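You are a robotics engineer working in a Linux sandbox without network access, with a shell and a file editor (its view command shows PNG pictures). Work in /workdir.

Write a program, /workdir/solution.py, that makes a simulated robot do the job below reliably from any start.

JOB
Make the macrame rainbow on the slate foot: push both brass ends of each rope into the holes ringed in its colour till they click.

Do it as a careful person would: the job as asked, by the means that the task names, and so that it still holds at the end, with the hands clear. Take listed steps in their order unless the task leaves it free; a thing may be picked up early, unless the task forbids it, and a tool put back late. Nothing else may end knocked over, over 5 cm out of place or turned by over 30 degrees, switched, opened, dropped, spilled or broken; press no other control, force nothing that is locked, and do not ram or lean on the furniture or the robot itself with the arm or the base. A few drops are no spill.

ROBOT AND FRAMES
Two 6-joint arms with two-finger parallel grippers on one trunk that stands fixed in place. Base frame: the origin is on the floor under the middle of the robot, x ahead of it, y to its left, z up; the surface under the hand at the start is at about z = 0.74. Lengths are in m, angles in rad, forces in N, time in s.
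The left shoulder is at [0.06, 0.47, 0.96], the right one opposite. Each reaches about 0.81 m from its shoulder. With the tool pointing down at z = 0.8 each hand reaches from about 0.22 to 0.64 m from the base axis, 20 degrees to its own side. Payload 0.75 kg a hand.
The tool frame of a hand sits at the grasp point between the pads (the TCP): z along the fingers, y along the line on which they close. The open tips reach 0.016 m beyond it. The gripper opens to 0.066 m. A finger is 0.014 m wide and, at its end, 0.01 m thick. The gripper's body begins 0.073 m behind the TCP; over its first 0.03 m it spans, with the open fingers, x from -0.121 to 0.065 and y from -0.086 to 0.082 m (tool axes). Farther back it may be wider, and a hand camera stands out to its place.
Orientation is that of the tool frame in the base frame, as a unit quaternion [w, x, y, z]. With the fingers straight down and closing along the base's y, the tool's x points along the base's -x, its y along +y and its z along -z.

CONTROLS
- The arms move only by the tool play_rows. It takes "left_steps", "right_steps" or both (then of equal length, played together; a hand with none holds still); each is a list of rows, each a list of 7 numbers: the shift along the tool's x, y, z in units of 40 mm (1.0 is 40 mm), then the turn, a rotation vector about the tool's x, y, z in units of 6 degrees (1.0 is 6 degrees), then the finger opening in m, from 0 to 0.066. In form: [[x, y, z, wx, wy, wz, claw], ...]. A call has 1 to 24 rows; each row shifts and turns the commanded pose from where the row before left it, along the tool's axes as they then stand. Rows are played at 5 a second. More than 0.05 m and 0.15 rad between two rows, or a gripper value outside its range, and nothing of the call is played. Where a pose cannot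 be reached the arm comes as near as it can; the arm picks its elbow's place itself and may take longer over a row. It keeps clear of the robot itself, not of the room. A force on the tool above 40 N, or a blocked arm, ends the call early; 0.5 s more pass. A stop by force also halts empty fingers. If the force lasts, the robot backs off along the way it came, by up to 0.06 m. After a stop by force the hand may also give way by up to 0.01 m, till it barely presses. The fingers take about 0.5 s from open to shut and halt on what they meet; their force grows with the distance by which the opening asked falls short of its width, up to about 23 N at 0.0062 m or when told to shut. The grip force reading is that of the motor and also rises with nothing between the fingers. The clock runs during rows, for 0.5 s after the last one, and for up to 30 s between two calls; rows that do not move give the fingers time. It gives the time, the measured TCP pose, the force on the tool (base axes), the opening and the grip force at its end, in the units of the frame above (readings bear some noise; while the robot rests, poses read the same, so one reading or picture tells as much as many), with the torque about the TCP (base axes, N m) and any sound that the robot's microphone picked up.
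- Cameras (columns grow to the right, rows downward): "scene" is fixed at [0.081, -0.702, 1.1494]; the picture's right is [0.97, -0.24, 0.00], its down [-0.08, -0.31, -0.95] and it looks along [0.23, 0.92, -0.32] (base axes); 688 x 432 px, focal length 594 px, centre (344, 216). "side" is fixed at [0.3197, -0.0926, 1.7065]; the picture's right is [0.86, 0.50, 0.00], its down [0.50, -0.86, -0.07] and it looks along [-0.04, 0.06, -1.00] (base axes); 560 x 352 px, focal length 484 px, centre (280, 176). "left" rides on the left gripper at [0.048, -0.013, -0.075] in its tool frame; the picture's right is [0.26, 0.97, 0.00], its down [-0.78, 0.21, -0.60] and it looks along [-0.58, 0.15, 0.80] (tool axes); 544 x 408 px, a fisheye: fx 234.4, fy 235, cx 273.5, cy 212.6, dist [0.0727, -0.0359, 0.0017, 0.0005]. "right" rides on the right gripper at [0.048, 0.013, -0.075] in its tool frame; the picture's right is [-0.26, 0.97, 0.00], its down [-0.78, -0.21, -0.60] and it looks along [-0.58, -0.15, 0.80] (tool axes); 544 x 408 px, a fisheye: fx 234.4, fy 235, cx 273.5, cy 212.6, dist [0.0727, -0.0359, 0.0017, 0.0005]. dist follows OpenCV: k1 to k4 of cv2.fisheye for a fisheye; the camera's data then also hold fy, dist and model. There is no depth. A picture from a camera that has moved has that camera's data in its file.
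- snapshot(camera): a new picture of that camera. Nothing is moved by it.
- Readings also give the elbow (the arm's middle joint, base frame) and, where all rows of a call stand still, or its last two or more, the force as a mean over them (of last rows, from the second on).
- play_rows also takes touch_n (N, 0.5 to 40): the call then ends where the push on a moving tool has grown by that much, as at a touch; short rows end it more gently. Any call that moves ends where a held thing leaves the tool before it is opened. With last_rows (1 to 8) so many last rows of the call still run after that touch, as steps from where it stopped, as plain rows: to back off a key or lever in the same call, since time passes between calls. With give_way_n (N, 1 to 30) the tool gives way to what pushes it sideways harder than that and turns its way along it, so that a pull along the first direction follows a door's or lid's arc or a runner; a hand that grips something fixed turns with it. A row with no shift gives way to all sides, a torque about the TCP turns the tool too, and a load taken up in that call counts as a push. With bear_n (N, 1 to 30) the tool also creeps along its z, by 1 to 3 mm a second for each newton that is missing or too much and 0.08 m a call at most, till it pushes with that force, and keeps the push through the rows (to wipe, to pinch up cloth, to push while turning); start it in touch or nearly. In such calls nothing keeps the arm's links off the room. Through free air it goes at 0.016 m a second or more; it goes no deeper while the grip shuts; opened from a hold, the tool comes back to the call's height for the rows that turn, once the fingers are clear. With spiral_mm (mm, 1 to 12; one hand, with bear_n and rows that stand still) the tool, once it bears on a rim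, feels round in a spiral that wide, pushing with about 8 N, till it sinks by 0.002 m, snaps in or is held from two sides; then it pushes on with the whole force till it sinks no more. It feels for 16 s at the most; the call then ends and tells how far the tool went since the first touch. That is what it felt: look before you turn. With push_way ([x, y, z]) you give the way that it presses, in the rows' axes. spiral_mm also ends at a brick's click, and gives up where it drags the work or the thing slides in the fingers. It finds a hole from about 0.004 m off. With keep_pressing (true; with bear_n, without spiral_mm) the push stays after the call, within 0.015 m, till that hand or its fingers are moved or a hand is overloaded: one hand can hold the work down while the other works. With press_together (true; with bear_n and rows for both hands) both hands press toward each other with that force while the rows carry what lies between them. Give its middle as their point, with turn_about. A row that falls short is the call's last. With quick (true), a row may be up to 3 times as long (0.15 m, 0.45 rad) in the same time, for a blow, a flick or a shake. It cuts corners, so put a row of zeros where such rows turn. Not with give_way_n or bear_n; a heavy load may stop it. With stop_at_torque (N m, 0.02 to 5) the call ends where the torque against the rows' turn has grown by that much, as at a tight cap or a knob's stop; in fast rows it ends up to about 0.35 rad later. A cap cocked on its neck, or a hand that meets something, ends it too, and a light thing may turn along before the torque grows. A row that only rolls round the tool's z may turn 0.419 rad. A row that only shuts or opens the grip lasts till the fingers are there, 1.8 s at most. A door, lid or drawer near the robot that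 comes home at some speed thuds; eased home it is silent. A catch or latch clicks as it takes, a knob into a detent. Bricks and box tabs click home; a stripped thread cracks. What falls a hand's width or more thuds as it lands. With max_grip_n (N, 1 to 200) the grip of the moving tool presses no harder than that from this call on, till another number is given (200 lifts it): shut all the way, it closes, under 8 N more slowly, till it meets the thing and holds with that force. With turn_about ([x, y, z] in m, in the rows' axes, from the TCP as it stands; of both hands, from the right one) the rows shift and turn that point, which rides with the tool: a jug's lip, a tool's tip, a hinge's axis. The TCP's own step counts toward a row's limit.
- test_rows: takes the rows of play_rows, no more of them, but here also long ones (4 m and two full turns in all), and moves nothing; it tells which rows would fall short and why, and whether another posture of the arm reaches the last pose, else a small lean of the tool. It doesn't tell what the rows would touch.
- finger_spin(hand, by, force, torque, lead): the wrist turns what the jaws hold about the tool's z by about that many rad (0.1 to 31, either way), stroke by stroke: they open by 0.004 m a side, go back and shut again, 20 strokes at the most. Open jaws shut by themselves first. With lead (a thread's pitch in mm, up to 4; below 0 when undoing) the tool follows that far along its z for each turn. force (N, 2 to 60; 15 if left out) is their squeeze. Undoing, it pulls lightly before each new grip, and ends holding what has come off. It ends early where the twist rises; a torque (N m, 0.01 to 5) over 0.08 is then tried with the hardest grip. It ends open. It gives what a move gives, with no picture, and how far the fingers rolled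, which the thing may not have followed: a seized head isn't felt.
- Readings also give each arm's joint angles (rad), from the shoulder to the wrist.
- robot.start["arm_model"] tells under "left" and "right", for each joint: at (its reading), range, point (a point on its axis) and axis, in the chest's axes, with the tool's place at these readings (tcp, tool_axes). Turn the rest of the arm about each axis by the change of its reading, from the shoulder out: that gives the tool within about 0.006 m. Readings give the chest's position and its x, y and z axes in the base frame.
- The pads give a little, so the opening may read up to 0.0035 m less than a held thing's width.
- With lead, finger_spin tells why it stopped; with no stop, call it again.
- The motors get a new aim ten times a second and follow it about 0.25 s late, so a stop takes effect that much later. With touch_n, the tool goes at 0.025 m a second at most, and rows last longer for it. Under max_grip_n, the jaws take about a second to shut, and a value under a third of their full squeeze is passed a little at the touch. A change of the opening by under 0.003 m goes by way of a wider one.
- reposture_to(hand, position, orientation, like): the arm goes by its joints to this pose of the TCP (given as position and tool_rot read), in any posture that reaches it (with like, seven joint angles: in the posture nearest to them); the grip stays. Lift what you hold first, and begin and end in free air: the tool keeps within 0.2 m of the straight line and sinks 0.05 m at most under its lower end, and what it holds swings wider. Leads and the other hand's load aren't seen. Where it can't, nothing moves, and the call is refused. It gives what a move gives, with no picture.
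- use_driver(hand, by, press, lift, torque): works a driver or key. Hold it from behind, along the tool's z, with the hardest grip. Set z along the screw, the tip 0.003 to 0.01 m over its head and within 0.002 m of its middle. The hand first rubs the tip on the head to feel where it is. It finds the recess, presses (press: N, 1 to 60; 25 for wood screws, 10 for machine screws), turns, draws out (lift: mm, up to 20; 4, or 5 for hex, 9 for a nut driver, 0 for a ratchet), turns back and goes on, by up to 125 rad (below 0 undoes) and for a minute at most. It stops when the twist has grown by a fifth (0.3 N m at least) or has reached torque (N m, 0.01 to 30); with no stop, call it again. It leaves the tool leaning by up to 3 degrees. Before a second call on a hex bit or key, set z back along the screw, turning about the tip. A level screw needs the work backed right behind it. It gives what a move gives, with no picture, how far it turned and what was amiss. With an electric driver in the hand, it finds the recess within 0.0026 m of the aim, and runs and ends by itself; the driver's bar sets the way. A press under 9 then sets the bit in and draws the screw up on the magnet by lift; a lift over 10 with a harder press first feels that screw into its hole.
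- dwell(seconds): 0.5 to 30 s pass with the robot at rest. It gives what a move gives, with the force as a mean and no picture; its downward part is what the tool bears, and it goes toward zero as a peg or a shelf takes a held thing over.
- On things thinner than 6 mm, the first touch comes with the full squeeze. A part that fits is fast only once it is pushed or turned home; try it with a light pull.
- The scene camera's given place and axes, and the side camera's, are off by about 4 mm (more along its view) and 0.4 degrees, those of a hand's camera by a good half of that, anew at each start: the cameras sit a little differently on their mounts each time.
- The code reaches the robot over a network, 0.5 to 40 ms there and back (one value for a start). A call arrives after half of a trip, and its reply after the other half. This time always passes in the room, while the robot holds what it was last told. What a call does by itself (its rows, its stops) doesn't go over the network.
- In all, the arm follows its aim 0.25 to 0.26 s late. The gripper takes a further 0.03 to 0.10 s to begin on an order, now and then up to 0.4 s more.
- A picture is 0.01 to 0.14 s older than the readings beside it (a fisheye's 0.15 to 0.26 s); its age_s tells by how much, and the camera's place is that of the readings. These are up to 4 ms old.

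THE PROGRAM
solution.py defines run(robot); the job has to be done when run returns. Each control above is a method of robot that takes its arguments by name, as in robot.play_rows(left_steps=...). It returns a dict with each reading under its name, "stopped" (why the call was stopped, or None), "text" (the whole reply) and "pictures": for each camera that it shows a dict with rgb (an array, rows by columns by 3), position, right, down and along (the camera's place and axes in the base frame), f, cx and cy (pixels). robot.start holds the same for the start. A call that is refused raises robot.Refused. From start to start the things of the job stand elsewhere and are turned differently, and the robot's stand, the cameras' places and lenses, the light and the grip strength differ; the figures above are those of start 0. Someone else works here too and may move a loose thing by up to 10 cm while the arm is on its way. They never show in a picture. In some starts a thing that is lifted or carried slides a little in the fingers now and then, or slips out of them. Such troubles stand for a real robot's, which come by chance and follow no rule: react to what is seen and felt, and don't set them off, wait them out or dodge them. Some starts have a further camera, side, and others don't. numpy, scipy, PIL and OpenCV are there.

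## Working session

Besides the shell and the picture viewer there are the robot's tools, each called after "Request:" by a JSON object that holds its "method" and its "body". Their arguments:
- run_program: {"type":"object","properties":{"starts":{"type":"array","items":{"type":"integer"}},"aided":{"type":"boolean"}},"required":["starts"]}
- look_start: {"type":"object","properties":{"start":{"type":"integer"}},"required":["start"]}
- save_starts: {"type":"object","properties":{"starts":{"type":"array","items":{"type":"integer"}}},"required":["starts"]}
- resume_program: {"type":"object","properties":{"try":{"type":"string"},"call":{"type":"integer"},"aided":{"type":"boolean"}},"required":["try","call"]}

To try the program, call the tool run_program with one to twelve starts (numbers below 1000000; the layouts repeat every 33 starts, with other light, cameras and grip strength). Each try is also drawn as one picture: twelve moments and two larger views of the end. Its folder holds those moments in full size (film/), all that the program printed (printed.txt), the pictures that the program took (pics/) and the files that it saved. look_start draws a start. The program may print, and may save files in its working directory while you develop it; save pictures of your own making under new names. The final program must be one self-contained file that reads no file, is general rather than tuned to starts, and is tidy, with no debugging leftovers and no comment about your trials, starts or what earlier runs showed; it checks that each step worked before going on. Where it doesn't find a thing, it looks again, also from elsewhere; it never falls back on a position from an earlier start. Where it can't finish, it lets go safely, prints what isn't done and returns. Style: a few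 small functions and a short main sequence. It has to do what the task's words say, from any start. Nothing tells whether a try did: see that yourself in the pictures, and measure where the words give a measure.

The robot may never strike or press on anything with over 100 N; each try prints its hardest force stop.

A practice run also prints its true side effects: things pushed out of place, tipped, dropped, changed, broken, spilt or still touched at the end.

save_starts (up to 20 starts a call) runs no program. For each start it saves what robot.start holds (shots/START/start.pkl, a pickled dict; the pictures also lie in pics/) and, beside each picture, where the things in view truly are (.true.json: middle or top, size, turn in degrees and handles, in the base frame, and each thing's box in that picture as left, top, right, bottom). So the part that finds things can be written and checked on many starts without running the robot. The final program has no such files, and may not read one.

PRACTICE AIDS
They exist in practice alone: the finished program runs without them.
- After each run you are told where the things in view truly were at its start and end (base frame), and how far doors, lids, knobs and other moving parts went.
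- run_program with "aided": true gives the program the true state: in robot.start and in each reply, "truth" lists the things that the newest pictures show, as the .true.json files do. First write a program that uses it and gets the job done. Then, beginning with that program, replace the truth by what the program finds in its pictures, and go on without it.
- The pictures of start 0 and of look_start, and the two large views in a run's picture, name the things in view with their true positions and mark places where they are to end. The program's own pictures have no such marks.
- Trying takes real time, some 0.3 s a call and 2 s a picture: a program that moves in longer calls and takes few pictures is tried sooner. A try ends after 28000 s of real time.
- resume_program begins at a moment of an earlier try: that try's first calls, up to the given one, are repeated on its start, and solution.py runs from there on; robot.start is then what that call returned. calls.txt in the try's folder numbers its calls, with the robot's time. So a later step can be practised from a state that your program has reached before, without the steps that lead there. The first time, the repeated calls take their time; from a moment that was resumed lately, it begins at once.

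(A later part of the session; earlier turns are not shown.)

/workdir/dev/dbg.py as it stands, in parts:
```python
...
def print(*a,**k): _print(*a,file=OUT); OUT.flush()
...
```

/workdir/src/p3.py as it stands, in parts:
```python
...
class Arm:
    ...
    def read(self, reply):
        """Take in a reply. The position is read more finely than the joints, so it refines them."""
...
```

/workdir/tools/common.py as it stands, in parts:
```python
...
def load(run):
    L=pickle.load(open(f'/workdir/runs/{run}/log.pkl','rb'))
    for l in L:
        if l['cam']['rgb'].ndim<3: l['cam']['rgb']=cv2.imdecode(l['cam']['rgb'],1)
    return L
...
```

```bash
cd /workdir; cat mk.sh rs.sh; cat dev/dbg.py; ls tools; cat tools/trouble.sh tools/brief.sh tools/ed.py tools/common.py tools/multi.py; ls runs | tail -5; ls runs/033*; df -h . | tail -1
```

```text
#!/bin/bash
# usage: mk.sh True|False [extra python line]
cd /workdir; (cat src/p?.py; echo; echo "AIDED=$1"; cat dev/dbg.py; echo "$2") > solution.py; python -m py_compile solution.py && echo built
#!/bin/bash
# usage: rs.sh run call script   (build a resume program)
cd /workdir; B=$(python -c "import zlib,base64;print(base64.b64encode(zlib.compress(open('runs/$1/state_$2.pkl','rb').read(),9)).decode())")
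./mk.sh ${4:-True} "BLOB='$B'
$(cat $3)"


# ======== debugging (never in the final program)
import pickle,time,traceback,sys
np.set_printoptions(precision=4,suppress=True,linewidth=200)
LOG=[]; G={'stop':None}; OUT=open('trace.txt','w')
_print=print
def print(*a,**k): _print(*a,file=OUT); OUT.flush()
class Done(BaseException): pass
class Spy:
    def __init__(s,robot): s.r=robot; s.start=robot.start; s.Refused=robot.Refused; s.t=0; s.n=0; s.truth=robot.start.get('truth')
    def __getattr__(s,k):
        f=getattr(s.r,k)
        def g(**kw):
            try: r=f(**kw)
            except s.Refused as e: print('   [%d] REFUSED'%s.n,k,e); raise
            s.n+=1; s.t=r.get('time_s',s.t)
            if k=='snapshot': s.truth=r.get('truth')
            ex={a:b for a,b in r.items() if b and not a.startswith(('left','right_','chest','right j','text','head','time','truth','pict','stops so'))}
            if 'bear_n' in kw: print('   [%d] bear F %s z %.4f'%(s.n,r['right_ft_force'],r['right_position'][2]))
            if ex: print('   [%d %.1f %s]'%(s.n,s.t,k),str(ex)[:200])
            return r
        return g
def say(*a): r=G['robot']; print('[%d %.0fs v%d]'%(r.n,r.t,len(LOG)-1),*a)
_read=Arm.read
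def read(s,r): s.force=np.array(r['right_ft_force']); return _read(s,r)
Arm.read=read
_sight=Calibration.sight_foot
def sight(s,v): v.rings=_sight(s,v); return v.rings
Calibration.sight_foot=sight
_look=Arm.look
def look(s):
    G['arm']=s; before=s.calibration.x[18:].copy()
    v=_look(s); c=s.calibration
    v.truth=s.robot.truth; v.index=len(LOG)
    cam=dict(v.picture); cam['rgb']=cv2.imencode('.png',cam['rgb'])[1]
    LOG.append(dict(cam=cam,pose=v.pose,seat=c.seat(),op=s.width,foot=c.foot(),card=s.room.card,truth=s.robot.truth,q=s.q,tool=s.tool,rings=getattr(v,'rings',0),call=s.robot.n,t=s.robot.t,x=c.x.copy(),seated={k:set(x) for k,x in s.room.seated.items()},fn=[f.name for f in traceback.extract_stack()[-5:-1]]))
    if before[0] and np.linalg.norm(before[:2]-c.x[18:20])>0.012: say('FOOT MOVED',before,c.x[18:])
    for t in v.truth or []:
        if 'slate' in t['name']: G['foot']=t
    return v
Arm.look=look
def trace(name,after):
    f=globals()[name]
    def g(*a,**k):
        t=time.time(); r=f(*a,**k); m=after(r,*a)
        if m is not None: say(name,m,'(%.1fs)'%(time.time()-t))
        G['n']=G.get('n',0)+(name=='recover')
        if G['n']>=G.get('max',3) or G['stop'] and G['stop'](name): raise Done
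        return r
    globals()[name]=g
def onfoot(p): return to_local(G['arm'].calibration.foot(),p)
def mm(p): return (np.asarray(p)*1000).round(1)
def _hold(r,arm,held,*a):
    LOG[-1].update(held=(r.centre,r.axis),guess=(held.centre,held.axis))
    tip=onfoot(to_world(arm.tool,r.tip()))
    return 'c %s ang %.1f yaw %.1f fit %.2f tip %s rings %s F %s w %.4f'%(mm(r.centre),np.degrees(np.arctan2(r.axis[0],r.axis[2])),np.degrees(r.axis[1]),r.score,mm(tip),LOG[-1]['rings'],arm.force.round(0),arm.width)
trace('check_hold',_hold)
def _ends(r,room,views,colour):
    LOG[-1]['survey']=[v.index for v in views]
    return colour+' '+' '.join('%.2f@%s%s'%(p.score,mm(p.centre).round(),p.axis.round(1)) for p in r)
trace('loose_ends',_ends)
def _g(g): return 'cost %.2f at %s (foot %s) ax %s z %s op %.3f'%(g.cost,mm(g.plug.centre).round(),mm(onfoot(g.plug.centre)).round(),g.plug.axis.round(2),g.tool[:3,2].round(2),g.opening)+' y%.1f'%(1000*g.plug.seen_from(g.tool).centre[1])
trace('plan_grasp',lambda r,*a:'none' if r is None else _g(r)+' wrist %d'%r.wrist)
trace('plan_drag',lambda r,*a:'none' if r is None else _g(r[0])+' wrist %d shift %s n%d'%(r[0].wrist,mm(r[1][-1][:3,3]-r[0].tool[:3,3]),len(r[1])))
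trace('plan_rehang',lambda r,*a:'none' if r is None else _g(r[0])+' wrist %d shift %s'%(r[0].wrist,mm(r[1][-1][:3,3]-r[0].tool[:3,3])))
trace('sidestep',lambda r,v,p,s:'%.1f score %.2f'%(1000*r@s,score_plug([v],p)))
trace('rope_in_the_way',lambda r,*a:r)
trace('comes_out',lambda r,arm,held:'%s depth %.1f'%(r,1000*pin_depth(arm,held)))
trace('press_again',lambda r,*a:'OK')
trace('bends_left',lambda r,*a:str(r))
trace('crosses_on_top',lambda r,*a:r or None)
trace('drag_clear',lambda r,*a:'done')
trace('pick_up',lambda r,arm,*a:'held %s ang %.0f fit %.2f w %.4f'%(mm(r.centre),np.degrees(np.arctan2(r.axis[0],r.axis[2])),r.score,arm.width))
trace('survey_foot',lambda r,arm:'foot %s card %s'%(arm.calibration.x[18:],None if arm.room.card is None else arm.room.card[:2,[3,0]].T.round(2).tolist()))
trace('carry_first',lambda r,arm,held,side:'heading %.0f side %d'%(np.degrees(r-arm.calibration.x[-1]),side))
trace('carry_second',lambda r,arm,*a:'heading %.0f'%(np.degrees(r-arm.calibration.x[-1])))
trace('push_home',lambda r,*a:'OK')
trace('recover',lambda r,arm:'opening %.3f'%arm.width)
trace('inspect',lambda r,arm:arm.room.seated)
trace('press',lambda r,arm,held:'%s depth %.1f'%(arm.clicked,1000*pin_depth(arm,held)))
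trace('resists_pull',lambda r,arm:None if r else 'NOT HELD')
trace('enter_hole',lambda r,arm,h,s,hd,p:'probe %.1f depth %.1f tip %s'%(p*1000,1000*pin_depth(arm,r),mm(onfoot(to_world(arm.tool,r.tip())))))
def mtrace(name):
    f=getattr(Arm,name)
    def g(s,tool,*a,**k):
        r=f(s,tool,*a,**k); d=twist_between(tool,s.tool)
        if traceback.extract_stack()[-2].name!='settle': say('    ',name,'miss',mm(s.tool[:3,3]-tool[:3,3]),np.degrees(d[3:]).round(1),'F',s.force.round(0))
        return r
    setattr(Arm,name,g)
mtrace('glide'); mtrace('settle')
trace('refine_plug',lambda r,views,p,*a:'moved %s score %.2f close %.2f'%(mm(r.centre-p.centre),r.score,score_plug(views[-1:],r)) if traceback.extract_stack()[-3].name=='pick_up' else None)
_run=run
def run(robot):
    G['robot']=Spy(robot)
    try: _run(G['robot'])
    except Done: pass
    except Exception: traceback.print_exc(file=OUT)
    finally:
        pickle.dump(LOG,open('log.pkl','wb')); print('RSS',__import__('resource').getrusage(0).ru_maxrss//1024); print('SEATED',G['arm'].room.seated); _print('SEATED',G['arm'].room.seated); OUT.close()
brief.sh
cache_first.py
cal1.py
cal2.py
cal3.py
cam.py
cells.py
common.py
ed.py
fake.py
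fing.py
fing2.py
fric.py
herr.py
lay.py
mont.py
moves.py
multi.py
show.py
t1.py
t10.py
t11.py
t12.py
t13.py
t14.py
t15.py
t16.py
t17.py
t18.py
t19.py
t2.py
t20.py
t21.py
t22.py
t23.py
t24.py
t25.py
t3.py
t30.py
t31.py
t32.py
t33.py
t34.py
t35.py
t36.py
t37.py
t38.py
t39.py
t4.py
t40.py
t41.py
t42.py
t43.py
t5.py
t6.py
t7.py
t8.py
t9.py
trouble.sh
#!/bin/bash
# troubles of runs, each with the view number that follows
for r in "$@"; do echo "#### $r"; grep -A3 "rope: \|Error\|Not done" /workdir/runs/$r/trace.txt | grep "rope: \|Error\|Not done\|recover" | sed -e 's/ recover.*//; s/ rope:/:/' | tr '\n' ' ' | cut -c1-900; echo; done
#!/bin/bash
# key events of runs
for r in "$@"; do echo "#### $r"; grep -v "^$\|glide\|settle\|check_hold\|push_home OK\|survey_foot\|snap\|bear F" /workdir/runs/$r/trace.txt | sed -e 's/ ([0-9.]*s)$//; s/\[ /[/g; s/\. / /g; s/\.\]/]/g' | tr -s ' ' | cut -c1-170; done
def edit(f,*pairs):
    s=open('/workdir/'+f).read()
    for a,b in pairs:
        assert s.count(a)==1,(f,a,s.count(a))
        s=s.replace(a,b)
    open('/workdir/'+f,'w').write(s)
def between(f,a,b,new):
    s=open('/workdir/'+f).read(); i=s.index(a); j=s.index(b,i+1) if b else len(s)
    open('/workdir/'+f,'w').write(s[:i]+new+s[j:])
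import pickle,time,sys,glob,os
exec(''.join(open(f).read() for f in sorted(glob.glob('/workdir/src/p?.py'))))
sys.path.insert(0,'/workdir/tools'); from mont import mont
np.set_printoptions(precision=3,suppress=True,linewidth=200)
def load(run):
    L=pickle.load(open(f'/workdir/runs/{run}/log.pkl','rb'))
    for l in L:
        if l['cam']['rgb'].ndim<3: l['cam']['rgb']=cv2.imdecode(l['cam']['rgb'],1)
    return L
def mkview(l):
    return View(l['cam'],l['pose']@np.linalg.inv(l['seat']),l['seat'],max(l['op'],0))
def truths(Ls,foot):
    """true plugs (centres in my frame) from log entries"""
    T={}; ft=None
    for l in Ls:
        for t in l['truth'] or []:
            if 'brass' in t['name']: T[(t['name'],tuple(np.round(t['centre'],2)))]=t
            if 'slate' in t['name']: ft=t
    Ft=pose(np.array(ft['centre'])+[0,0,0.016],turn(Z*np.radians((ft['yaw']+180)%180-90)))
    M=foot@np.linalg.inv(Ft)
    return [(t['name'].split()[0],to_world(M,np.array(t['centre'])),t['tilt']) for t in T.values()]
def draw(v,plugs,im=None):
    im=v.picture['rgb'][...,::-1].copy() if im is None else im
    for p in plugs:
        a,b=v.pixels(np.array([p.centre-0.013*p.axis,p.tip()])); c={'red':(0,0,255),'blue':(255,80,0),'yellow':(0,255,0)}.get(p.colour,(255,255,255))
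        cv2.line(im,tuple((a*4).astype(int)),tuple((b*4).astype(int)),c,1,cv2.LINE_AA,2); cv2.circle(im,tuple((b*4).astype(int)),6,c,-1,cv2.LINE_AA,2)
    return im
exec(open('/workdir/tools/common.py').read())
# multi.py cols width RUN:i,j RUN:k ...
ims=[];labs=[]
for a in sys.argv[3:]:
    run,idx=a.split(':'); L=load(run)
    for i in idx.split(','):
        l=L[int(i)]; im=l['cam']['rgb'][...,::-1].copy()
        if 'held' in l:
            v=mkview(l); p=Plug(*l['held'])
            for x,y in v.project(plug_outline(p.seen_from(l['seat']))[0]): cv2.circle(im,(int(x+.5),int(y+.5)),1,(0,255,0),-1)
        ims.append(im[:340]); labs.append(run.split('start')[1]+':'+i)
mont(ims,'/workdir/view/a.png',int(sys.argv[1]),int(sys.argv[2]),labs)
033_start43
033_start46
033_start49
033_start5
033_start51
runs/033_start10:
calls.txt
film
film.png
log.pkl
pics
printed.txt
solution.py
trace.txt

runs/033_start15:
calls.txt
film
film.png
log.pkl
pics
printed.txt
solution.py
trace.txt

runs/033_start33:
calls.txt
film
film.png
log.pkl
pics
printed.txt
solution.py
trace.txt

runs/033_start34:
calls.txt
film
film.png
log.pkl
pics
printed.txt
solution.py
trace.txt

runs/033_start36:
calls.txt
film
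film.png
log.pkl
pics
printed.txt
solution.py
trace.txt

runs/033_start38:
calls.txt
film
film.png
log.pkl
pics
printed.txt
solution.py
trace.txt

runs/033_start40:
calls.txt
film
film.png
log.pkl
pics
printed.txt
solution.py
trace.txt

runs/033_start43:
calls.txt
film
film.png
log.pkl
pics
printed.txt
solution.py
trace.txt

runs/033_start46:
calls.txt
film
film.png
log.pkl
pics
printed.txt
solution.py
trace.txt

runs/033_start49:
calls.txt
film
film.png
log.pkl
pics
printed.txt
solution.py
trace.txt

runs/033_start5:
calls.txt
film
film.png
log.pkl
pics
printed.txt
solution.py
trace.txt

runs/033_start51:
calls.txt
film
film.png
log.pkl
pics
printed.txt
solution.py
trace.txt
/dev/vda        252G  5.1G   77G   7% /
```

```bash
cd /workdir; tools/brief.sh 033_start49 | head -150
```

```text
#### 033_start49
[31 27s v9] loose_ends red 0.65@[229 -43 754][0.6 0.8 -0.1] 0.51@[198 -20 757][0.5 0.8 -0.3]
[39 35s v11] loose_ends red 0.78@[230 -43 751][0.6 0.8 -0.1]
[39 35s v11] crosses_on_top True
[39 35s v11] plan_grasp none
[39 35s v11] plan_drag cost 0.27 at [230 -43 751] (foot [-263 92 -21]) ax [-0.6 -0.8 0.1] z [-0.43 0.21 -0.88] op 0.021 y-3.5 wrist 1 shift [100 -260 8] n2
red rope: the fingers closed on nothing, or on the wrong thing
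[52 58s v11] recover opening 0.066
[73 75s v17] loose_ends red 0.53@[222 -36 747][0.5 0.9 0 ]
[76 79s v18] loose_ends red 0.74@[221 -35 747][0.5 0.9 0 ] 0.64@[222 -34 763][0.5 0.7 -0.5]
[76 79s v18] plan_grasp cost 1.55 at [222 -34 763] (foot [-268 103 -9]) ax [0.48 0.73 -0.49] z [-0.23 0.15 -0.96] op 0.021 y-3.5 wrist -1
[76 79s v18] plan_drag cost 0.98 at [222 -34 763] (foot [-268 103 -9]) ax [-0.48 -0.73 0.49] z [-0.46 -0.27 -0.85] op 0.021 y-3.5 wrist 1 shift [120 -260 8] n2
red rope: the fingers closed on nothing, or on the wrong thing
[93 109s v18] recover opening 0.023
[111 123s v24] loose_ends red 0.69@[214 -31 756][0.4 0.9 -0.3]
[117 130s v26] loose_ends red 0.75@[214 -30 748][0.5 0.9 0 ]
[117 130s v26] plan_grasp none
[117 130s v26] rope_in_the_way yellow
[135 147s v32] loose_ends yellow 0.84@[384 -18 749][0.6 0.8 -0 ] 0.75@[349 3 749][0.6 0.8 -0 ]
[135 147s v32] plan_drag cost 0.16 at [324 -32 748] (foot [-168 80 -24]) ax [-0.71 -0.71 -0 ] z [-0.01 0.01 -1 ] op 0.029 y0.0 wrist 1 shift [-0 60 8] n3
[154 187s v32] drag_clear done
[172 202s v38] loose_ends red 0.69@[215 -30 754][0.5 0.9 -0.2] 0.56@[199 -19 756][0.5 0.8 -0.3]
[178 208s v40] loose_ends red 0.77@[214 -30 748][0.5 0.9 0 ]
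[178 208s v40] plan_grasp none
[178 208s v40] plan_drag cost 2.25 at [214 -30 748] (foot [-275 108 -24]) ax [-0.48 -0.88 -0.01] z [-0.62 0.34 -0.71] op 0.021 y-3.5 wrist 1 shift [120 -300 8] n2
red rope: the fingers closed on nothing, or on the wrong thing
[193 234s v40] recover opening 0.066
[212 250s v46] loose_ends red 0.57@[207 -26 755][0.4 0.9 -0.3]
[220 258s v48] loose_ends red 0.66@[207 -26 754][0.4 0.9 -0.3]
[220 258s v48] plan_grasp none
[220 258s v48] plan_drag cost 1.09 at [207 -26 754] (foot [-280 114 -18]) ax [-0.37 -0.89 0.27] z [-0.68 0.06 -0.73] op 0.021 y-3.5 wrist 1 shift [120 -280 8] n2
red rope: something is in the fingers' way
[233 281s v48] recover opening 0.066
[254 298s v54] loose_ends red 
[254 298s v54] plan_grasp none
[254 298s v54] plan_drag cost 3.02 at [194 -46 748] (foot [-298 97 -24]) ax [-0.68 0.73 -0 ] z [-0.61 0.22 -0.76] op 0.021 y3.5 wrist 1 shift [120 -240 8] n2
 [258 305.5 play_rows] {'right hand out of reach, approached as far as the arm can': "row 7 (row 7: the arm would meet the robot's body; short by 0.003 m and 0.0 rad)"}
red rope: the arm fell short: out of reach
[264 314s v54] recover opening 0.066
[282 328s v60] loose_ends red 0.59@[207 -26 757][0.4 0.9 -0.3]
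[288 334s v62] loose_ends red 0.64@[207 -25 755][0.4 0.9 -0.3]
[288 334s v62] plan_grasp none
[288 334s v62] plan_drag cost 2.84 at [207 -25 755] (foot [-281 115 -17]) ax [-0.38 -0.88 0.29] z [-0.5 -0.07 -0.86] op 0.021 y3.5 wrist 1 shift [120 -260 8] n2
 [293 344.4 play_rows] {'right hand out of reach, approached as far as the arm can': "row 6 (row 6: the arm would meet the robot's body; short by 0.004 m and 0.0 rad)"}
red rope: the arm fell short: out of reach
[299 353s v62] recover opening 0.066
[318 368s v68] loose_ends red 0.51@[206 -25 754][0.4 0.9 -0.3]
[326 376s v70] loose_ends red 0.64@[206 -25 753][0.4 0.9 -0.3]
[326 376s v70] plan_grasp none
[326 376s v70] plan_drag cost 2.43 at [195 -55 748] (foot [-299 88 -24]) ax [0.32 0.95 0 ] z [-0.57 0.19 -0.8 ] op 0.021 y3.5 wrist 1 shift [120 -280 8] n2
 [333 389.2 play_rows] {'right hand out of reach, approached as far as the arm can': "row 4 (row 4: the arm would meet the robot's body; short by 0.003 m and 0.0 rad)"}
red rope: the arm fell short: out of reach
[339 398s v70] recover opening 0.066
[360 414s v76] loose_ends red 
[360 414s v76] plan_grasp none
[360 414s v76] plan_drag none
red rope: no loose end can be gripped
[360 414s v76] recover opening 0.066
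[379 432s v82] loose_ends red 0.61@[207 -27 756][0.4 0.9 -0.3] 0.52@[208 -22 802][0.2 0.7 -0.7]
[385 439s v84] loose_ends red 0.65@[207 -26 755][0.4 0.9 -0.3]
[385 439s v84] plan_grasp none
[385 439s v84] plan_drag cost 2.99 at [195 -55 748] (foot [-299 88 -24]) ax [-0.33 -0.95 -0 ] z [-0.56 0.2 -0.8 ] op 0.021 y-3.5 wrist 1 shift [120 -260 8] n2
 [390 450.0 play_rows] {'right hand out of reach, approached as far as the arm can': "row 5 (row 5: the arm would meet the robot's body; short by 0.006 m and 0.0 rad)"}
red rope: the arm fell short: out of reach
[396 458s v84] recover opening 0.066
RSS 346
SEATED {'red': set(), 'yellow': set(), 'blue': set()}
```

```bash
cd /workdir; tools/brief.sh 033_start34 | head -60; grep -n "comes_out" -B25 runs/033_start38/trace.txt | head -90
```

```text
#### 033_start34
[31 26s v9] loose_ends red 0.66@[231 -172 750][0.4 0.9 -0 ]
[39 34s v11] loose_ends red 0.69@[233 -172 750][0.4 0.9 -0.1]
[39 34s v11] crosses_on_top True
[39 34s v11] plan_grasp none
[39 34s v11] plan_drag cost 0.53 at [233 -172 750] (foot [-218 -45 -22]) ax [-0.41 -0.91 0.1 ] z [-0.43 0.1 -0.9 ] op 0.021 y-3.5 wrist 1 shift [100 -120 8] n2
red rope: the fingers closed on nothing, or on the wrong thing
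[52 57s v11] recover opening 0.066
[73 73s v17] loose_ends red 0.68@[229 -169 748][0.4 0.9 -0 ]
[78 78s v18] loose_ends red 0.80@[229 -169 749][0.4 0.9 -0 ]
[78 78s v18] plan_grasp none
[78 78s v18] plan_drag cost 1.29 at [208 -256 748] (foot [-233 -130 -24]) ax [-0.13 -0.99 -0 ] z [-0.48 0.06 -0.87] op 0.021 y-3.5 wrist 1 shift [120 -120 8] n2
 [82 87.7 play_rows] {'right hand out of reach, approached as far as the arm can': "row 5 (row 5: the arm would meet the robot's body; short by 0.006 m and 0.0 rad)"}
red rope: the arm fell short: out of reach
[88 96s v18] recover opening 0.066
[107 111s v24] loose_ends red 0.72@[228 -170 750][0.4 0.9 0 ]
[113 116s v26] loose_ends red 0.76@[230 -170 748][0.4 0.9 -0 ]
[113 116s v26] plan_grasp none
[113 116s v26] plan_drag cost 1.26 at [213 -232 748] (foot [-233 -106 -24]) ax [0.12 0.99 0 ] z [-0.49 0.06 -0.87] op 0.021 y3.5 wrist 1 shift [120 -140 8] n2
 [117 126.5 play_rows] {'right hand out of reach, approached as far as the arm can': "row 7 (row 7: the arm would meet the robot's body; short by 0.006 m and 0.0 rad)"}
red rope: the arm fell short: out of reach
[123 135s v26] recover opening 0.066
[141 148s v32] loose_ends red 0.67@[230 -170 750][0.4 0.9 -0.1]
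[149 156s v34] loose_ends red 0.78@[230 -171 749][0.4 0.9 -0 ]
[149 156s v34] plan_grasp none
[149 156s v34] plan_drag cost 1.24 at [216 -216 748] (foot [-232 -90 -24]) ax [-0.15 -0.99 -0 ] z [-0.48 0.07 -0.88] op 0.021 y-3.5 wrist 1 shift [120 -140 8] n2
[164 185s v34] drag_clear done
[185 203s v40] loose_ends red 0.77@[342 -304 748][0.5 0.8 -0 ] 0.75@[224 -266 748][-0.1 1 0 ]
[185 203s v40] plan_grasp cost 0.00 at [342 -304 748] (foot [-96 -160 -24]) ax [0.54 0.84 -0.03] z [0.26 0.36 -0.9 ] op 0.029 y0.0 wrist 1
[189 209s v41] refine_plug moved [0.7 0.6 -0.3] score 0.85 close 0.87
[193 214s v42] sidestep 0.5 score 0.92
[198 220s v43] pick_up held [3.3 -0 13.1] ang 62 fit 0.55 w 0.0144
[200 222s v44] bends_left False
 [200] REFUSED reposture_to it found no way there; nothing moved
[213 240s v45] carry_first heading 4 side 1
[225 255s v47] enter_hole probe -1.7 depth 4.2 tip [0 92 -4.2]
[226 261s v47] press True depth 14.0
[243 279s v50] loose_ends red 0.33@[410 -122 768][-0.3 0.1 -0.9]
[250 285s v52] loose_ends red 0.42@[409 -122 765][-0.2 0.1 -1 ]
[250 285s v52] plan_grasp cost 1.12 at [409 -122 765] (foot [-52 29 -7]) ax [-0.18 0.14 -0.97] z [0.74 -0.17 -0.65] op 0.021 y-3.5 wrist 1
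[254 292s v53] refine_plug moved [0.3 0 0.8] score 0.34 close 0.17
red rope: the plug is hidden, or not where it was seen
[254 292s v53] recover opening 0.066
[270 307s v56] loose_ends red 0.36@[410 -124 766][-0.3 0.3 -0.9]
[277 313s v58] loose_ends red 0.42@[409 -124 767][-0.2 0.3 -0.9]
[277 313s v58] plan_grasp cost 1.29 at [409 -124 767] (foot [-52 27 -5]) ax [-0.22 0.33 -0.92] z [0.65 0.12 -0.75] op 0.021 y3.5 wrist -1
[277 313s v58] rope_in_the_way yellow
[299 336s v64] loose_ends yellow 0.80@[283 -106 748][-0.1 1 0 ] 0.70@[385 -123 748][0.5 0.9 0 ]
[299 336s v64] plan_drag cost 0.00 at [320 -240 748] (foot [-126 -99 -24]) ax [-1 0.07 -0 ] z [-0 -0.03 -1 ] op 0.029 y0.0 wrist 1 shift [-20 -80 8] n2
[312 363s v64] drag_clear done
[326 376s v67] loose_ends red 0.84@[410 -122 764][-0.5 0.1 -0.9]
[326 376s v67] plan_grasp cost 1.46 at [410 -122 764] (foot [-52 29 -8]) ax [-0.49 0.15 -0.86] z [0.28 0.05 -0.96] op 0.021 y-3.5 wrist 1
[329 380s v68] refine_plug moved [-0.1 -0.1 0.1] score 0.93 close 0.90
[332 383s v69] sidestep 0.7 score 0.94
[337 389s v70] pick_up held [3.5 0 15.4] ang 51 fit 0.42 w 0.0142
[344 396s v70] carry_second heading 0
[352 406s v72] enter_hole probe -1.7 depth 4.4 tip [ 1.2 -91.9 -4.4]
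[353 411s v72] press True depth 14.6
[366 425s v74] inspect {'red': {1, -1}, 'yellow': set(), 'blue': set()}
[385 440s v80] loose_ends yellow 0.72@[292 -187 748][0.1 1 0 ] 0.71@[392 -224 749][0.7 0.7 0 ]
82-[229 281s v46] sidestep 0.7 score 0.97 (0.0s)
83-[231 284s v46]      settle miss [0.6 0.2 0.4] [-0.2 -0.1  0.1] F [ 4.  4. -3.]
84-[232 286s v46]      glide miss [ 0.9 -0.4  1.9] [-0.4  0.3  0.5] F [-4. -9.  9.]
85-[235 289s v47] check_hold c [ 2.8 -0.  14.8] ang 62.8 yaw 0.2 fit 0.61 tip [-187.5  170.7  -24.1] rings 0 F [2. 5. 0.] w 0.0145 (1.1s)
86-[235 289s v47] pick_up held [ 2.8 -0.  14.8] ang 63 fit 0.61 w 0.0145 (14.0s)
87-[236 291s v47]      glide miss [ 0.3 -3.3 -3.3] [-0.3 -0.8  0.1] F [ 4.  6. -5.]
88-[237 291s v48] check_hold c [ 2.7  0.  14.7] ang 63.1 yaw 0.1 fit 0.61 tip [-186.6  167.2   12.4] rings 0 F [ 4.  6. -5.] w 0.0145 (1.2s)
89-[237 291s v48] bends_left False (0.1s)
90-[249 302s v49] check_hold c [ 3.   0.  14.1] ang 60.0 yaw 0.1 fit 0.61 tip [-112.7   64.    19.6] rings 47 F [-2. -6.  4.] w 0.0145 (1.1s)
91-[250 304s v49]      glide miss [-0.9  0.7 -1. ] [0.1 0.1 0.2] F [-4. -8.  2.]
92-[251 307s v49]      glide miss [-0.4 -1.8 -0.3] [0.2 0.  0.2] F [-6. -7.  4.]
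93-[251 307s v49] carry_first heading 0 side 1 (19.6s)
94-[252 307s v50] check_hold c [ 3.  0. 14.] ang 58.5 yaw 0.2 fit 0.56 tip [ 0.3 61.8  6.2] rings 60 F [-6. -7.  4.] w 0.0145 (1.2s)
95-[256 313s v50]      settle miss [ 0.1 -0.5 -0.3] [-0.  -0.3 -0.4] F [ 4.  5. -3.]
96-[257 313s v51] check_hold c [ 3.2  0.  13.6] ang 61.4 yaw 0.2 fit 0.59 tip [-3.1 63.4  2.7] rings 67 F [ 4.  5. -3.] w 0.0145 (1.6s)
97-[258 315s v51]      glide miss [-1.9  0.6  0.7] [-0.1  0.4  0.1] F [-4. -6.  4.]
98-[259 317s v51]      glide miss [1.1 2.4 2.9] [-0.1 -0.4  0.2] F [-3. -3.  4.]
99-[260 319s v51]      glide miss [1.4 2.8 5.1] [-0.6 -0.9 -0.1] F [-2.  1.  9.]
100-[261 320s v51]      glide miss [1.2 2.7 4.9] [-0.7 -0.8 -0. ] F [-1.  2. 10.]
101-[261 320s v51] enter_hole probe -1.7 depth 1.0 tip [-0.4 67.2 -1. ] (27.9s)
102-[263 322s v51]      glide miss [-0.9 -0.9 -6.7] [ 0.4  0.5 -0.3] F [ 3.  5. -7.]
103-[265 325s v51]      glide miss [-0.8 -1.1 -6.7] [ 0.4  0.4 -0.4] F [ 4.  6. -6.]
104-[267 327s v51]      glide miss [-0.4 -1.  -6.2] [ 0.3  0.3 -0.5] F [ 5.  6. -7.]
105-[269 329s v51]      glide miss [-0.6 -0.8 -5.7] [ 0.3  0.3 -0.5] F [ 4.  6. -6.]
106-[271 332s v51]      glide miss [-0.6 -1.3 -5. ] [ 0.4  0.3 -0.5] F [ 3.  5. -6.]
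107:[272 332s v51] comes_out False depth -1.7 (18.1s)
```

```bash
cd /workdir; python tools/multi.py 3 544 033_start49:9,10,11,17,18,26 ; ls shots | head -50; ls shots/16/pics 2>/dev/null; sed -n 1,40p runs/033_start49/printed.txt
```

```text
0
1
10
11
12
13
14
15
16
17
18
19
2
20
21
3
4
5
6
7
8
9
000_left.json
000_left.png
000_left.true.json
000_right.json
000_right.png
000_right.true.json
000_scene.json
000_scene.png
000_scene.true.json
000_side.json
000_side.png
000_side.true.json
SEATED {'red': set(), 'yellow': set(), 'blue': set()}
```

View /workdir/view/a.png

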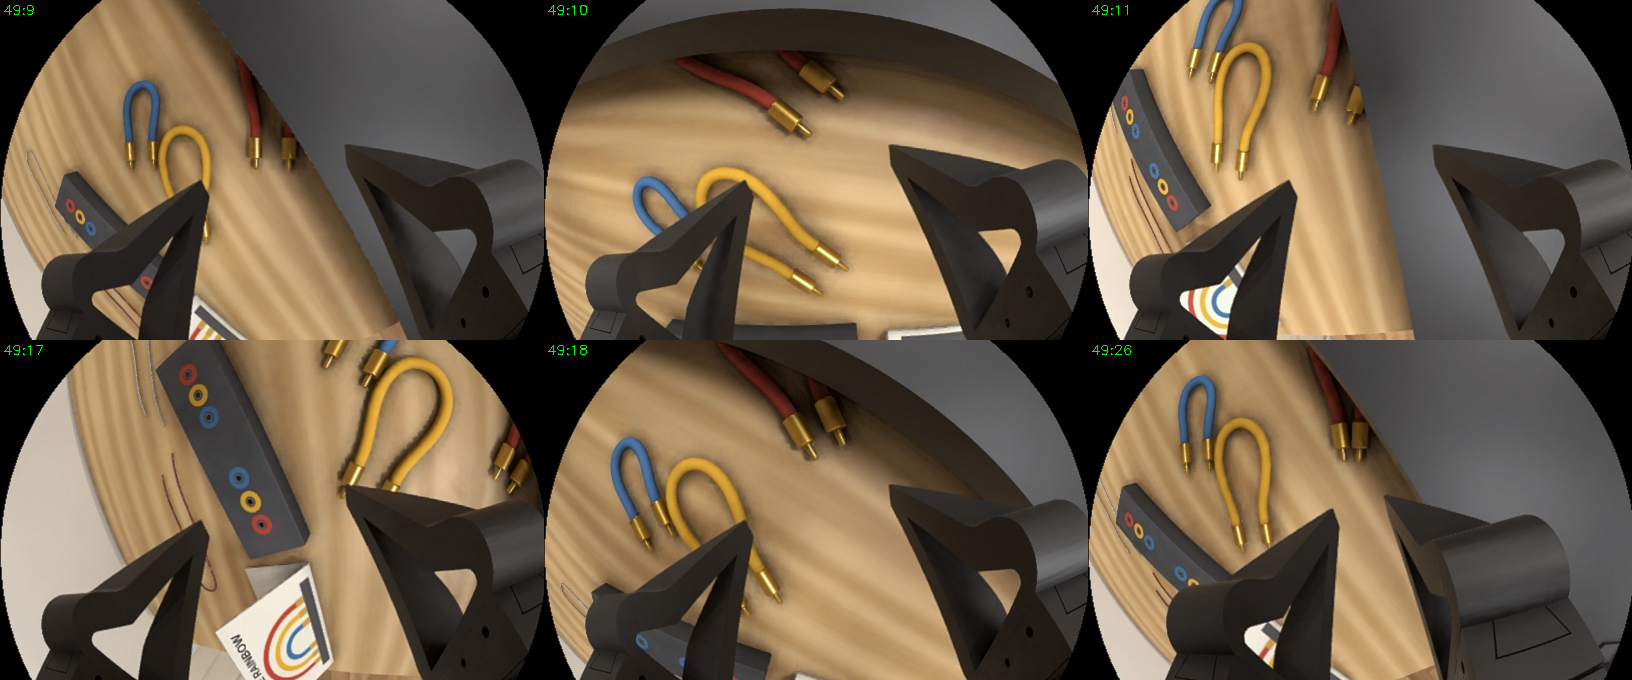

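View /workdir/runs/033_start49/film.png

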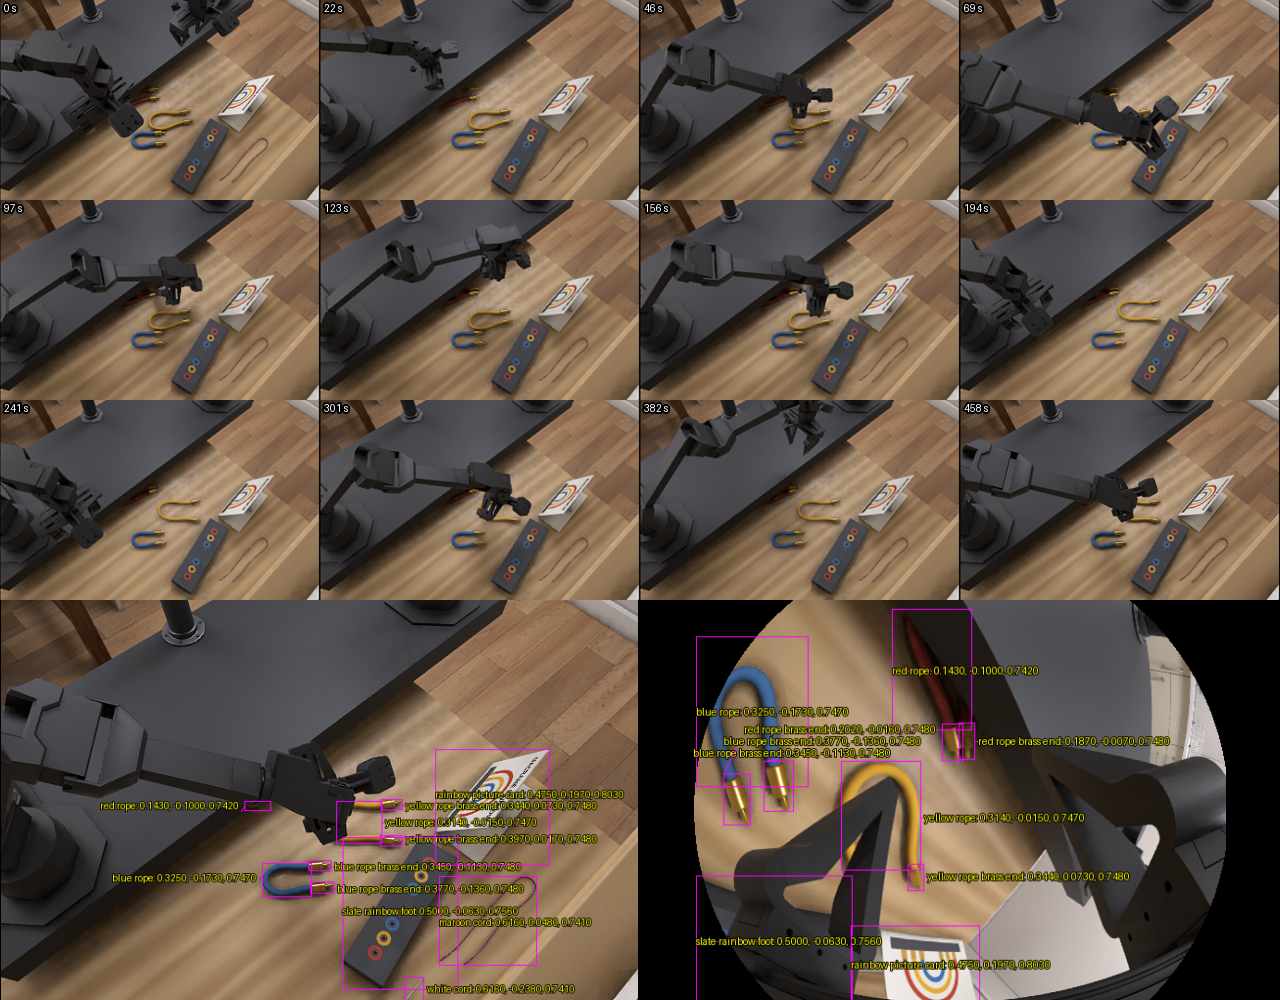

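```bash
cd /workdir; sed -n 1,45p runs/033_start49/trace.txt | cut -c1-200; sed -n 1,22p runs/033_start34/trace.txt | cut -c1-200; sed -n 38,60p runs/033_start49/calls.txt | cut -c1-260
```

```text
[12 11s v3] survey_foot foot [ 0.5039 -0.0688  0.2428] card [[0.48, 0.2], [1.0, 0.0]] (11.3s)
[31 27s v9] loose_ends red 0.65@[229. -43. 754.][ 0.6  0.8 -0.1] 0.51@[198. -20. 757.][ 0.5  0.8 -0.3] (1.8s)
[39 35s v11] loose_ends red 0.78@[230. -43. 751.][ 0.6  0.8 -0.1] (4.7s)
[39 35s v11] crosses_on_top True (0.3s)
[39 35s v11] plan_grasp none (0.6s)
[39 35s v11] plan_drag cost 0.27 at [230. -43. 751.] (foot [-263.   92.  -21.]) ax [-0.6 -0.8  0.1] z [-0.43  0.21 -0.88] op 0.021 y-3.5 wrist 1 shift [ 100. -260.    8.] n2 (2.6s)
[44 46s v11]      settle miss [-0.2 -0.2  0.1] [-0.  -0.2  0.1] F [0. 0. 2.]
[45 48s v11]      glide miss [ 2.6 -1.7  4. ] [ 0.1 -0.2  0. ] F [ 2. -5. 10.]
red rope: the fingers closed on nothing, or on the wrong thing
[50 55s v11]      glide miss [-3.2  0.   0.5] [-0.2 -0.   0.3] F [-0.  2. -4.]
[51 57s v11]      glide miss [ 2.2  0.2 -0. ] [ 0.2  0.4 -0.3] F [-1.  2. -5.]
[52 58s v11] recover opening 0.066 (5.1s)
[73 75s v17] loose_ends red 0.53@[222. -36. 747.][0.5 0.9 0. ] (1.6s)
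[76 79s v18] loose_ends red 0.74@[221. -35. 747.][0.5 0.9 0. ] 0.64@[222. -34. 763.][ 0.5  0.7 -0.5] (2.4s)
[76 79s v18] plan_grasp cost 1.55 at [222. -34. 763.] (foot [-268.  103.   -9.]) ax [ 0.48  0.73 -0.49] z [-0.23  0.15 -0.96] op 0.021 y-3.5 wrist -1 (1.5s)
[76 79s v18] plan_drag cost 0.98 at [222. -34. 763.] (foot [-268.  103.   -9.]) ax [-0.48 -0.73  0.49] z [-0.46 -0.27 -0.85] op 0.021 y-3.5 wrist 1 shift [ 120. -260.    8.] n2 (2.5s)
[85 97s v18]      settle miss [ 0.8 -0.6 -0.6] [ 0.3 -0.1 -0. ] F [2. 5. 1.]
[86 99s v18]      glide miss [1.8 1.8 0.7] [-0.3 -0.1  0. ] F [ 6. 10. -4.]
red rope: the fingers closed on nothing, or on the wrong thing
[91 106s v18]      glide miss [-3.4  1.1 -4.4] [ 0.   0.1 -0.1] F [ -7. -12.   2.]
[93 109s v18]      glide miss [ 1.3 -0.8  1.3] [-0.   0.1  0. ] F [ -9. -13.   1.]
[93 109s v18] recover opening 0.023 (5.5s)
[111 123s v24] loose_ends red 0.69@[214. -31. 756.][ 0.4  0.9 -0.3] (1.9s)
[117 130s v26] loose_ends red 0.75@[214. -30. 748.][0.5 0.9 0. ] (2.2s)
[117 130s v26] plan_grasp none (0.2s)
[117 130s v26] rope_in_the_way yellow (0.0s)
[135 147s v32] loose_ends yellow 0.84@[384. -18. 749.][ 0.6  0.8 -0. ] 0.75@[349.   3. 749.][ 0.6  0.8 -0. ] (2.6s)
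[135 147s v32] plan_drag cost 0.16 at [324. -32. 748.] (foot [-168.   80.  -24.]) ax [-0.71 -0.71 -0.  ] z [-0.01  0.01 -1.  ] op 0.029 y0.0 wrist 1 shift [-0. 60.  8.] n3 (6.9s)
[144 167s v32]      settle miss [-1.6 -0.4 -1.9] [-0.2  0.2  0. ] F [-4. -3.  3.]
[145 169s v32]      glide miss [1.4 1.9 3.7] [ 0.1 -0.2  0.1] F [-5. -8.  2.]
[148 174s v32]      glide miss [-0.7 -1.8 -1.3] [0.2 0.1 0. ] F [ 1.  1. -5.]
[149 177s v32]      glide miss [-0.2  0.4  1.1] [-0.1 -0.2  0. ] F [ -7. -13.   0.]
[150 180s v32]      glide miss [-1.1  0.7  0.1] [ 0.   0.1 -0.6] F [1. 0. 2.]
[152 184s v32]      glide miss [ 0.8  0.9 -2.7] [-0.1  0.   0.2] F [ 0.  0. -4.]
[153 186s v32]      glide miss [1.3 1.3 0.2] [0.1 0.1 0. ] F [ 0. -1. -4.]
[154 187s v32] drag_clear done (23.7s)
[172 202s v38] loose_ends red 0.69@[215. -30. 754.][ 0.5  0.9 -0.2] 0.56@[199. -19. 756.][ 0.5  0.8 -0.3] (1.8s)
[178 208s v40] loose_ends red 0.77@[214. -30. 748.][0.5 0.9 0. ] (2.2s)
[178 208s v40] plan_grasp none (0.2s)
[178 208s v40] plan_drag cost 2.25 at [214. -30. 748.] (foot [-275.  108.  -24.]) ax [-0.48 -0.88 -0.01] z [-0.62  0.34 -0.71] op 0.021 y-3.5 wrist 1 shift [ 120. -300.    8.] n2 (1.3s)
[185 222s v40]      settle miss [1.1 0.2 0. ] [ 0.2  0.  -0.1] F [ 5.  6. -5.]
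[186 224s v40]      glide miss [ 3.2 -1.9  4.9] [-0.  -0.5  0. ] F [ 3. -3.  9.]
red rope: the fingers closed on nothing, or on the wrong thing
[191 231s v40]      glide miss [ 1.   0.5 -0.1] [ 0.2 -0.2 -0.1] F [-0.  1. -4.]
[192 233s v40]      glide miss [-1.2 -0.5  0.2] [-0.3  0.2  0.3] F [-1.  0. -5.]
[12 11s v3] survey_foot foot [ 0.4495 -0.1529 -0.1171] card [[0.48, 0.1], [0.91, -0.42]] (10.3s)
[31 26s v9] loose_ends red 0.66@[ 231. -172.  750.][ 0.4  0.9 -0. ] (1.7s)
[39 34s v11] loose_ends red 0.69@[ 233. -172.  750.][ 0.4  0.9 -0.1] (4.7s)
[39 34s v11] crosses_on_top True (0.2s)
[39 34s v11] plan_grasp none (0.5s)
[39 34s v11] plan_drag cost 0.53 at [ 233. -172.  750.] (foot [-218.  -45.  -22.]) ax [-0.41 -0.91  0.1 ] z [-0.43  0.1  -0.9 ] op 0.021 y-3.5 wrist 1 shift [ 100. -120.    8.] n2 (2.9s)
[44 45s v11]      settle miss [-0.2  0.1 -0.6] [ 0.  -0.2 -0.1] F [0. 1. 3.]
[45 47s v11]      glide miss [3.6 0.3 5.1] [-0.1 -0.3  0.2] F [ 2. -2. 15.]
red rope: the fingers closed on nothing, or on the wrong thing
[50 53s v11]      glide miss [ 1.1 -0.2 -0.2] [ 0.2 -0.   0. ] F [-2. -0. -6.]
[51 55s v11]      glide miss [-1.4 -0.8 -1. ] [-0.2  0.1  0.1] F [ 0.  0. -6.]
[52 57s v11] recover opening 0.066 (4.6s)
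[73 73s v17] loose_ends red 0.68@[ 229. -169.  748.][ 0.4  0.9 -0. ] (1.6s)
[78 78s v18] loose_ends red 0.80@[ 229. -169.  749.][ 0.4  0.9 -0. ] (3.4s)
[78 78s v18] plan_grasp none (0.2s)
[78 78s v18] plan_drag cost 1.29 at [ 208. -256.  748.] (foot [-233. -130.  -24.]) ax [-0.13 -0.99 -0.  ] z [-0.48  0.06 -0.87] op 0.021 y-3.5 wrist 1 shift [ 120. -120.    8.] n2 (2.0s)
   [82 87.7 play_rows] {'right hand out of reach, approached as far as the arm can': "row 5 (row 5: the arm would meet the robot's body; short by 0.006 m and 0.0 rad)"}
red rope: the arm fell short: out of reach
[86 93s v18]      glide miss [-2.9 -1.9  1. ] [-0.2 -0.1  0.3] F [-1.  0. -4.]
[87 94s v18]      glide miss [ 0.4 -0.2 -1.8] [ 0.   0.1 -0.1] F [-0. -0. -5.]
[88 96s v18] recover opening 0.066 (4.7s)
[107 111s v24] loose_ends red 0.72@[ 228. -170.  750.][0.4 0.9 0. ] (1.4s)
38 34.8 s play_rows
39 34.8 s snapshot
40 40.4 s reposture_to
41 42.0 s reposture_to
42 43.0 s reposture_to
43 43.8 s play_rows
44 46.3 s play_rows
45 48.3 s play_rows
46 49.0 s reposture_to
47 50.4 s play_rows
48 51.1 s reposture_to
49 52.5 s play_rows
50 54.8 s play_rows
51 56.8 s play_rows
52 58.1 s play_rows
53 59.4 s reposture_to
54 60.7 s reposture_to
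55 61.4 s play_rows
56 61.5 s snapshot
57 63.2 s reposture_to
58 64.0 s play_rows
59 64.0 s snapshot
60 65.2 s reposture_to
```

```bash
cd /workdir; cat > /tmp/a.py <<'E'
exec(open('/workdir/tools/common.py').read())
for run,idx in (('033_start49',(9,11,17,18,26,40,48)),('033_start34',(9,11,17,18))):
    L=load(run)
    for i in idx:
        l=L[i]
        print(run,i,'foot',l['foot'][:3,3],[(t['name'],t['centre']) for t in l['truth'] if 'red rope brass' in t['name'] or 'slate' in t['name']], 'rings',l['rings'])
E
python /tmp/a.py; grep -l "plan_drag cost.* at \[ *[12][0-4][0-9]\." runs/0[23]*/trace.txt
```

```text
033_start49 9 foot [ 0.506 -0.07   0.772] [('red rope brass end', [0.194, -0.01, 0.748]), ('red rope brass end', [0.227, -0.033, 0.748]), ('slate rainbow foot', [0.5, -0.063, 0.756])] rings 55
033_start49 11 foot [ 0.507 -0.07   0.772] [('red rope brass end', [0.194, -0.01, 0.748]), ('red rope brass end', [0.227, -0.033, 0.748]), ('slate rainbow foot', [0.5, -0.063, 0.756])] rings 91
033_start49 17 foot [ 0.507 -0.07   0.772] [('red rope brass end', [0.194, -0.01, 0.748]), ('red rope brass end', [0.217, -0.024, 0.748]), ('slate rainbow foot', [0.5, -0.063, 0.756])] rings 117
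033_start49 18 foot [ 0.507 -0.07   0.772] [('red rope brass end', [0.194, -0.01, 0.748]), ('red rope brass end', [0.217, -0.024, 0.748]), ('slate rainbow foot', [0.5, -0.063, 0.756])] rings 5
033_start49 26 foot [ 0.507 -0.07   0.772] [('red rope brass end', [0.194, -0.01, 0.748]), ('red rope brass end', [0.21, -0.02, 0.748]), ('slate rainbow foot', [0.5, -0.063, 0.756])] rings 74
033_start49 40 foot [ 0.507 -0.07   0.772] [('red rope brass end', [0.194, -0.01, 0.748]), ('red rope brass end', [0.21, -0.02, 0.748]), ('slate rainbow foot', [0.5, -0.063, 0.756])] rings 63
033_start49 48 foot [ 0.507 -0.07   0.772] [('red rope brass end', [0.188, -0.007, 0.748]), ('red rope brass end', [0.202, -0.017, 0.748]), ('slate rainbow foot', [0.5, -0.063, 0.756])] rings 92
033_start34 9 foot [ 0.454 -0.154  0.772] [('red rope brass end', [0.193, -0.146, 0.748]), ('red rope brass end', [0.23, -0.16, 0.748]), ('slate rainbow foot', [0.448, -0.142, 0.756])] rings 17
033_start34 11 foot [ 0.455 -0.155  0.772] [('red rope brass end', [0.193, -0.146, 0.748]), ('red rope brass end', [0.23, -0.16, 0.748]), ('slate rainbow foot', [0.448, -0.142, 0.756])] rings 96
033_start34 17 foot [ 0.456 -0.156  0.772] [('red rope brass end', [0.193, -0.146, 0.748]), ('red rope brass end', [0.225, -0.157, 0.748]), ('slate rainbow foot', [0.448, -0.142, 0.756])] rings 66
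033_start34 18 foot [ 0.456 -0.156  0.772] [('red rope brass end', [0.193, -0.146, 0.748]), ('red rope brass end', [0.225, -0.157, 0.748]), ('slate rainbow foot', [0.448, -0.142, 0.756])] rings 43
runs/025_start5/trace.txt
runs/027_start5/trace.txt
runs/028_start1/trace.txt
runs/028_start13/trace.txt
runs/028_start5/trace.txt
runs/029_start1/trace.txt
runs/029_start16/trace.txt
runs/029_start5/trace.txt
runs/030_start13/trace.txt
runs/030_start19/trace.txt
runs/030_start5/trace.txt
runs/031_start52/trace.txt
runs/032_start37/trace.txt
runs/032_start5/trace.txt
runs/033_start33/trace.txt
runs/033_start34/trace.txt
runs/033_start38/trace.txt
runs/033_start46/trace.txt
runs/033_start49/trace.txt
runs/033_start5/trace.txt
```

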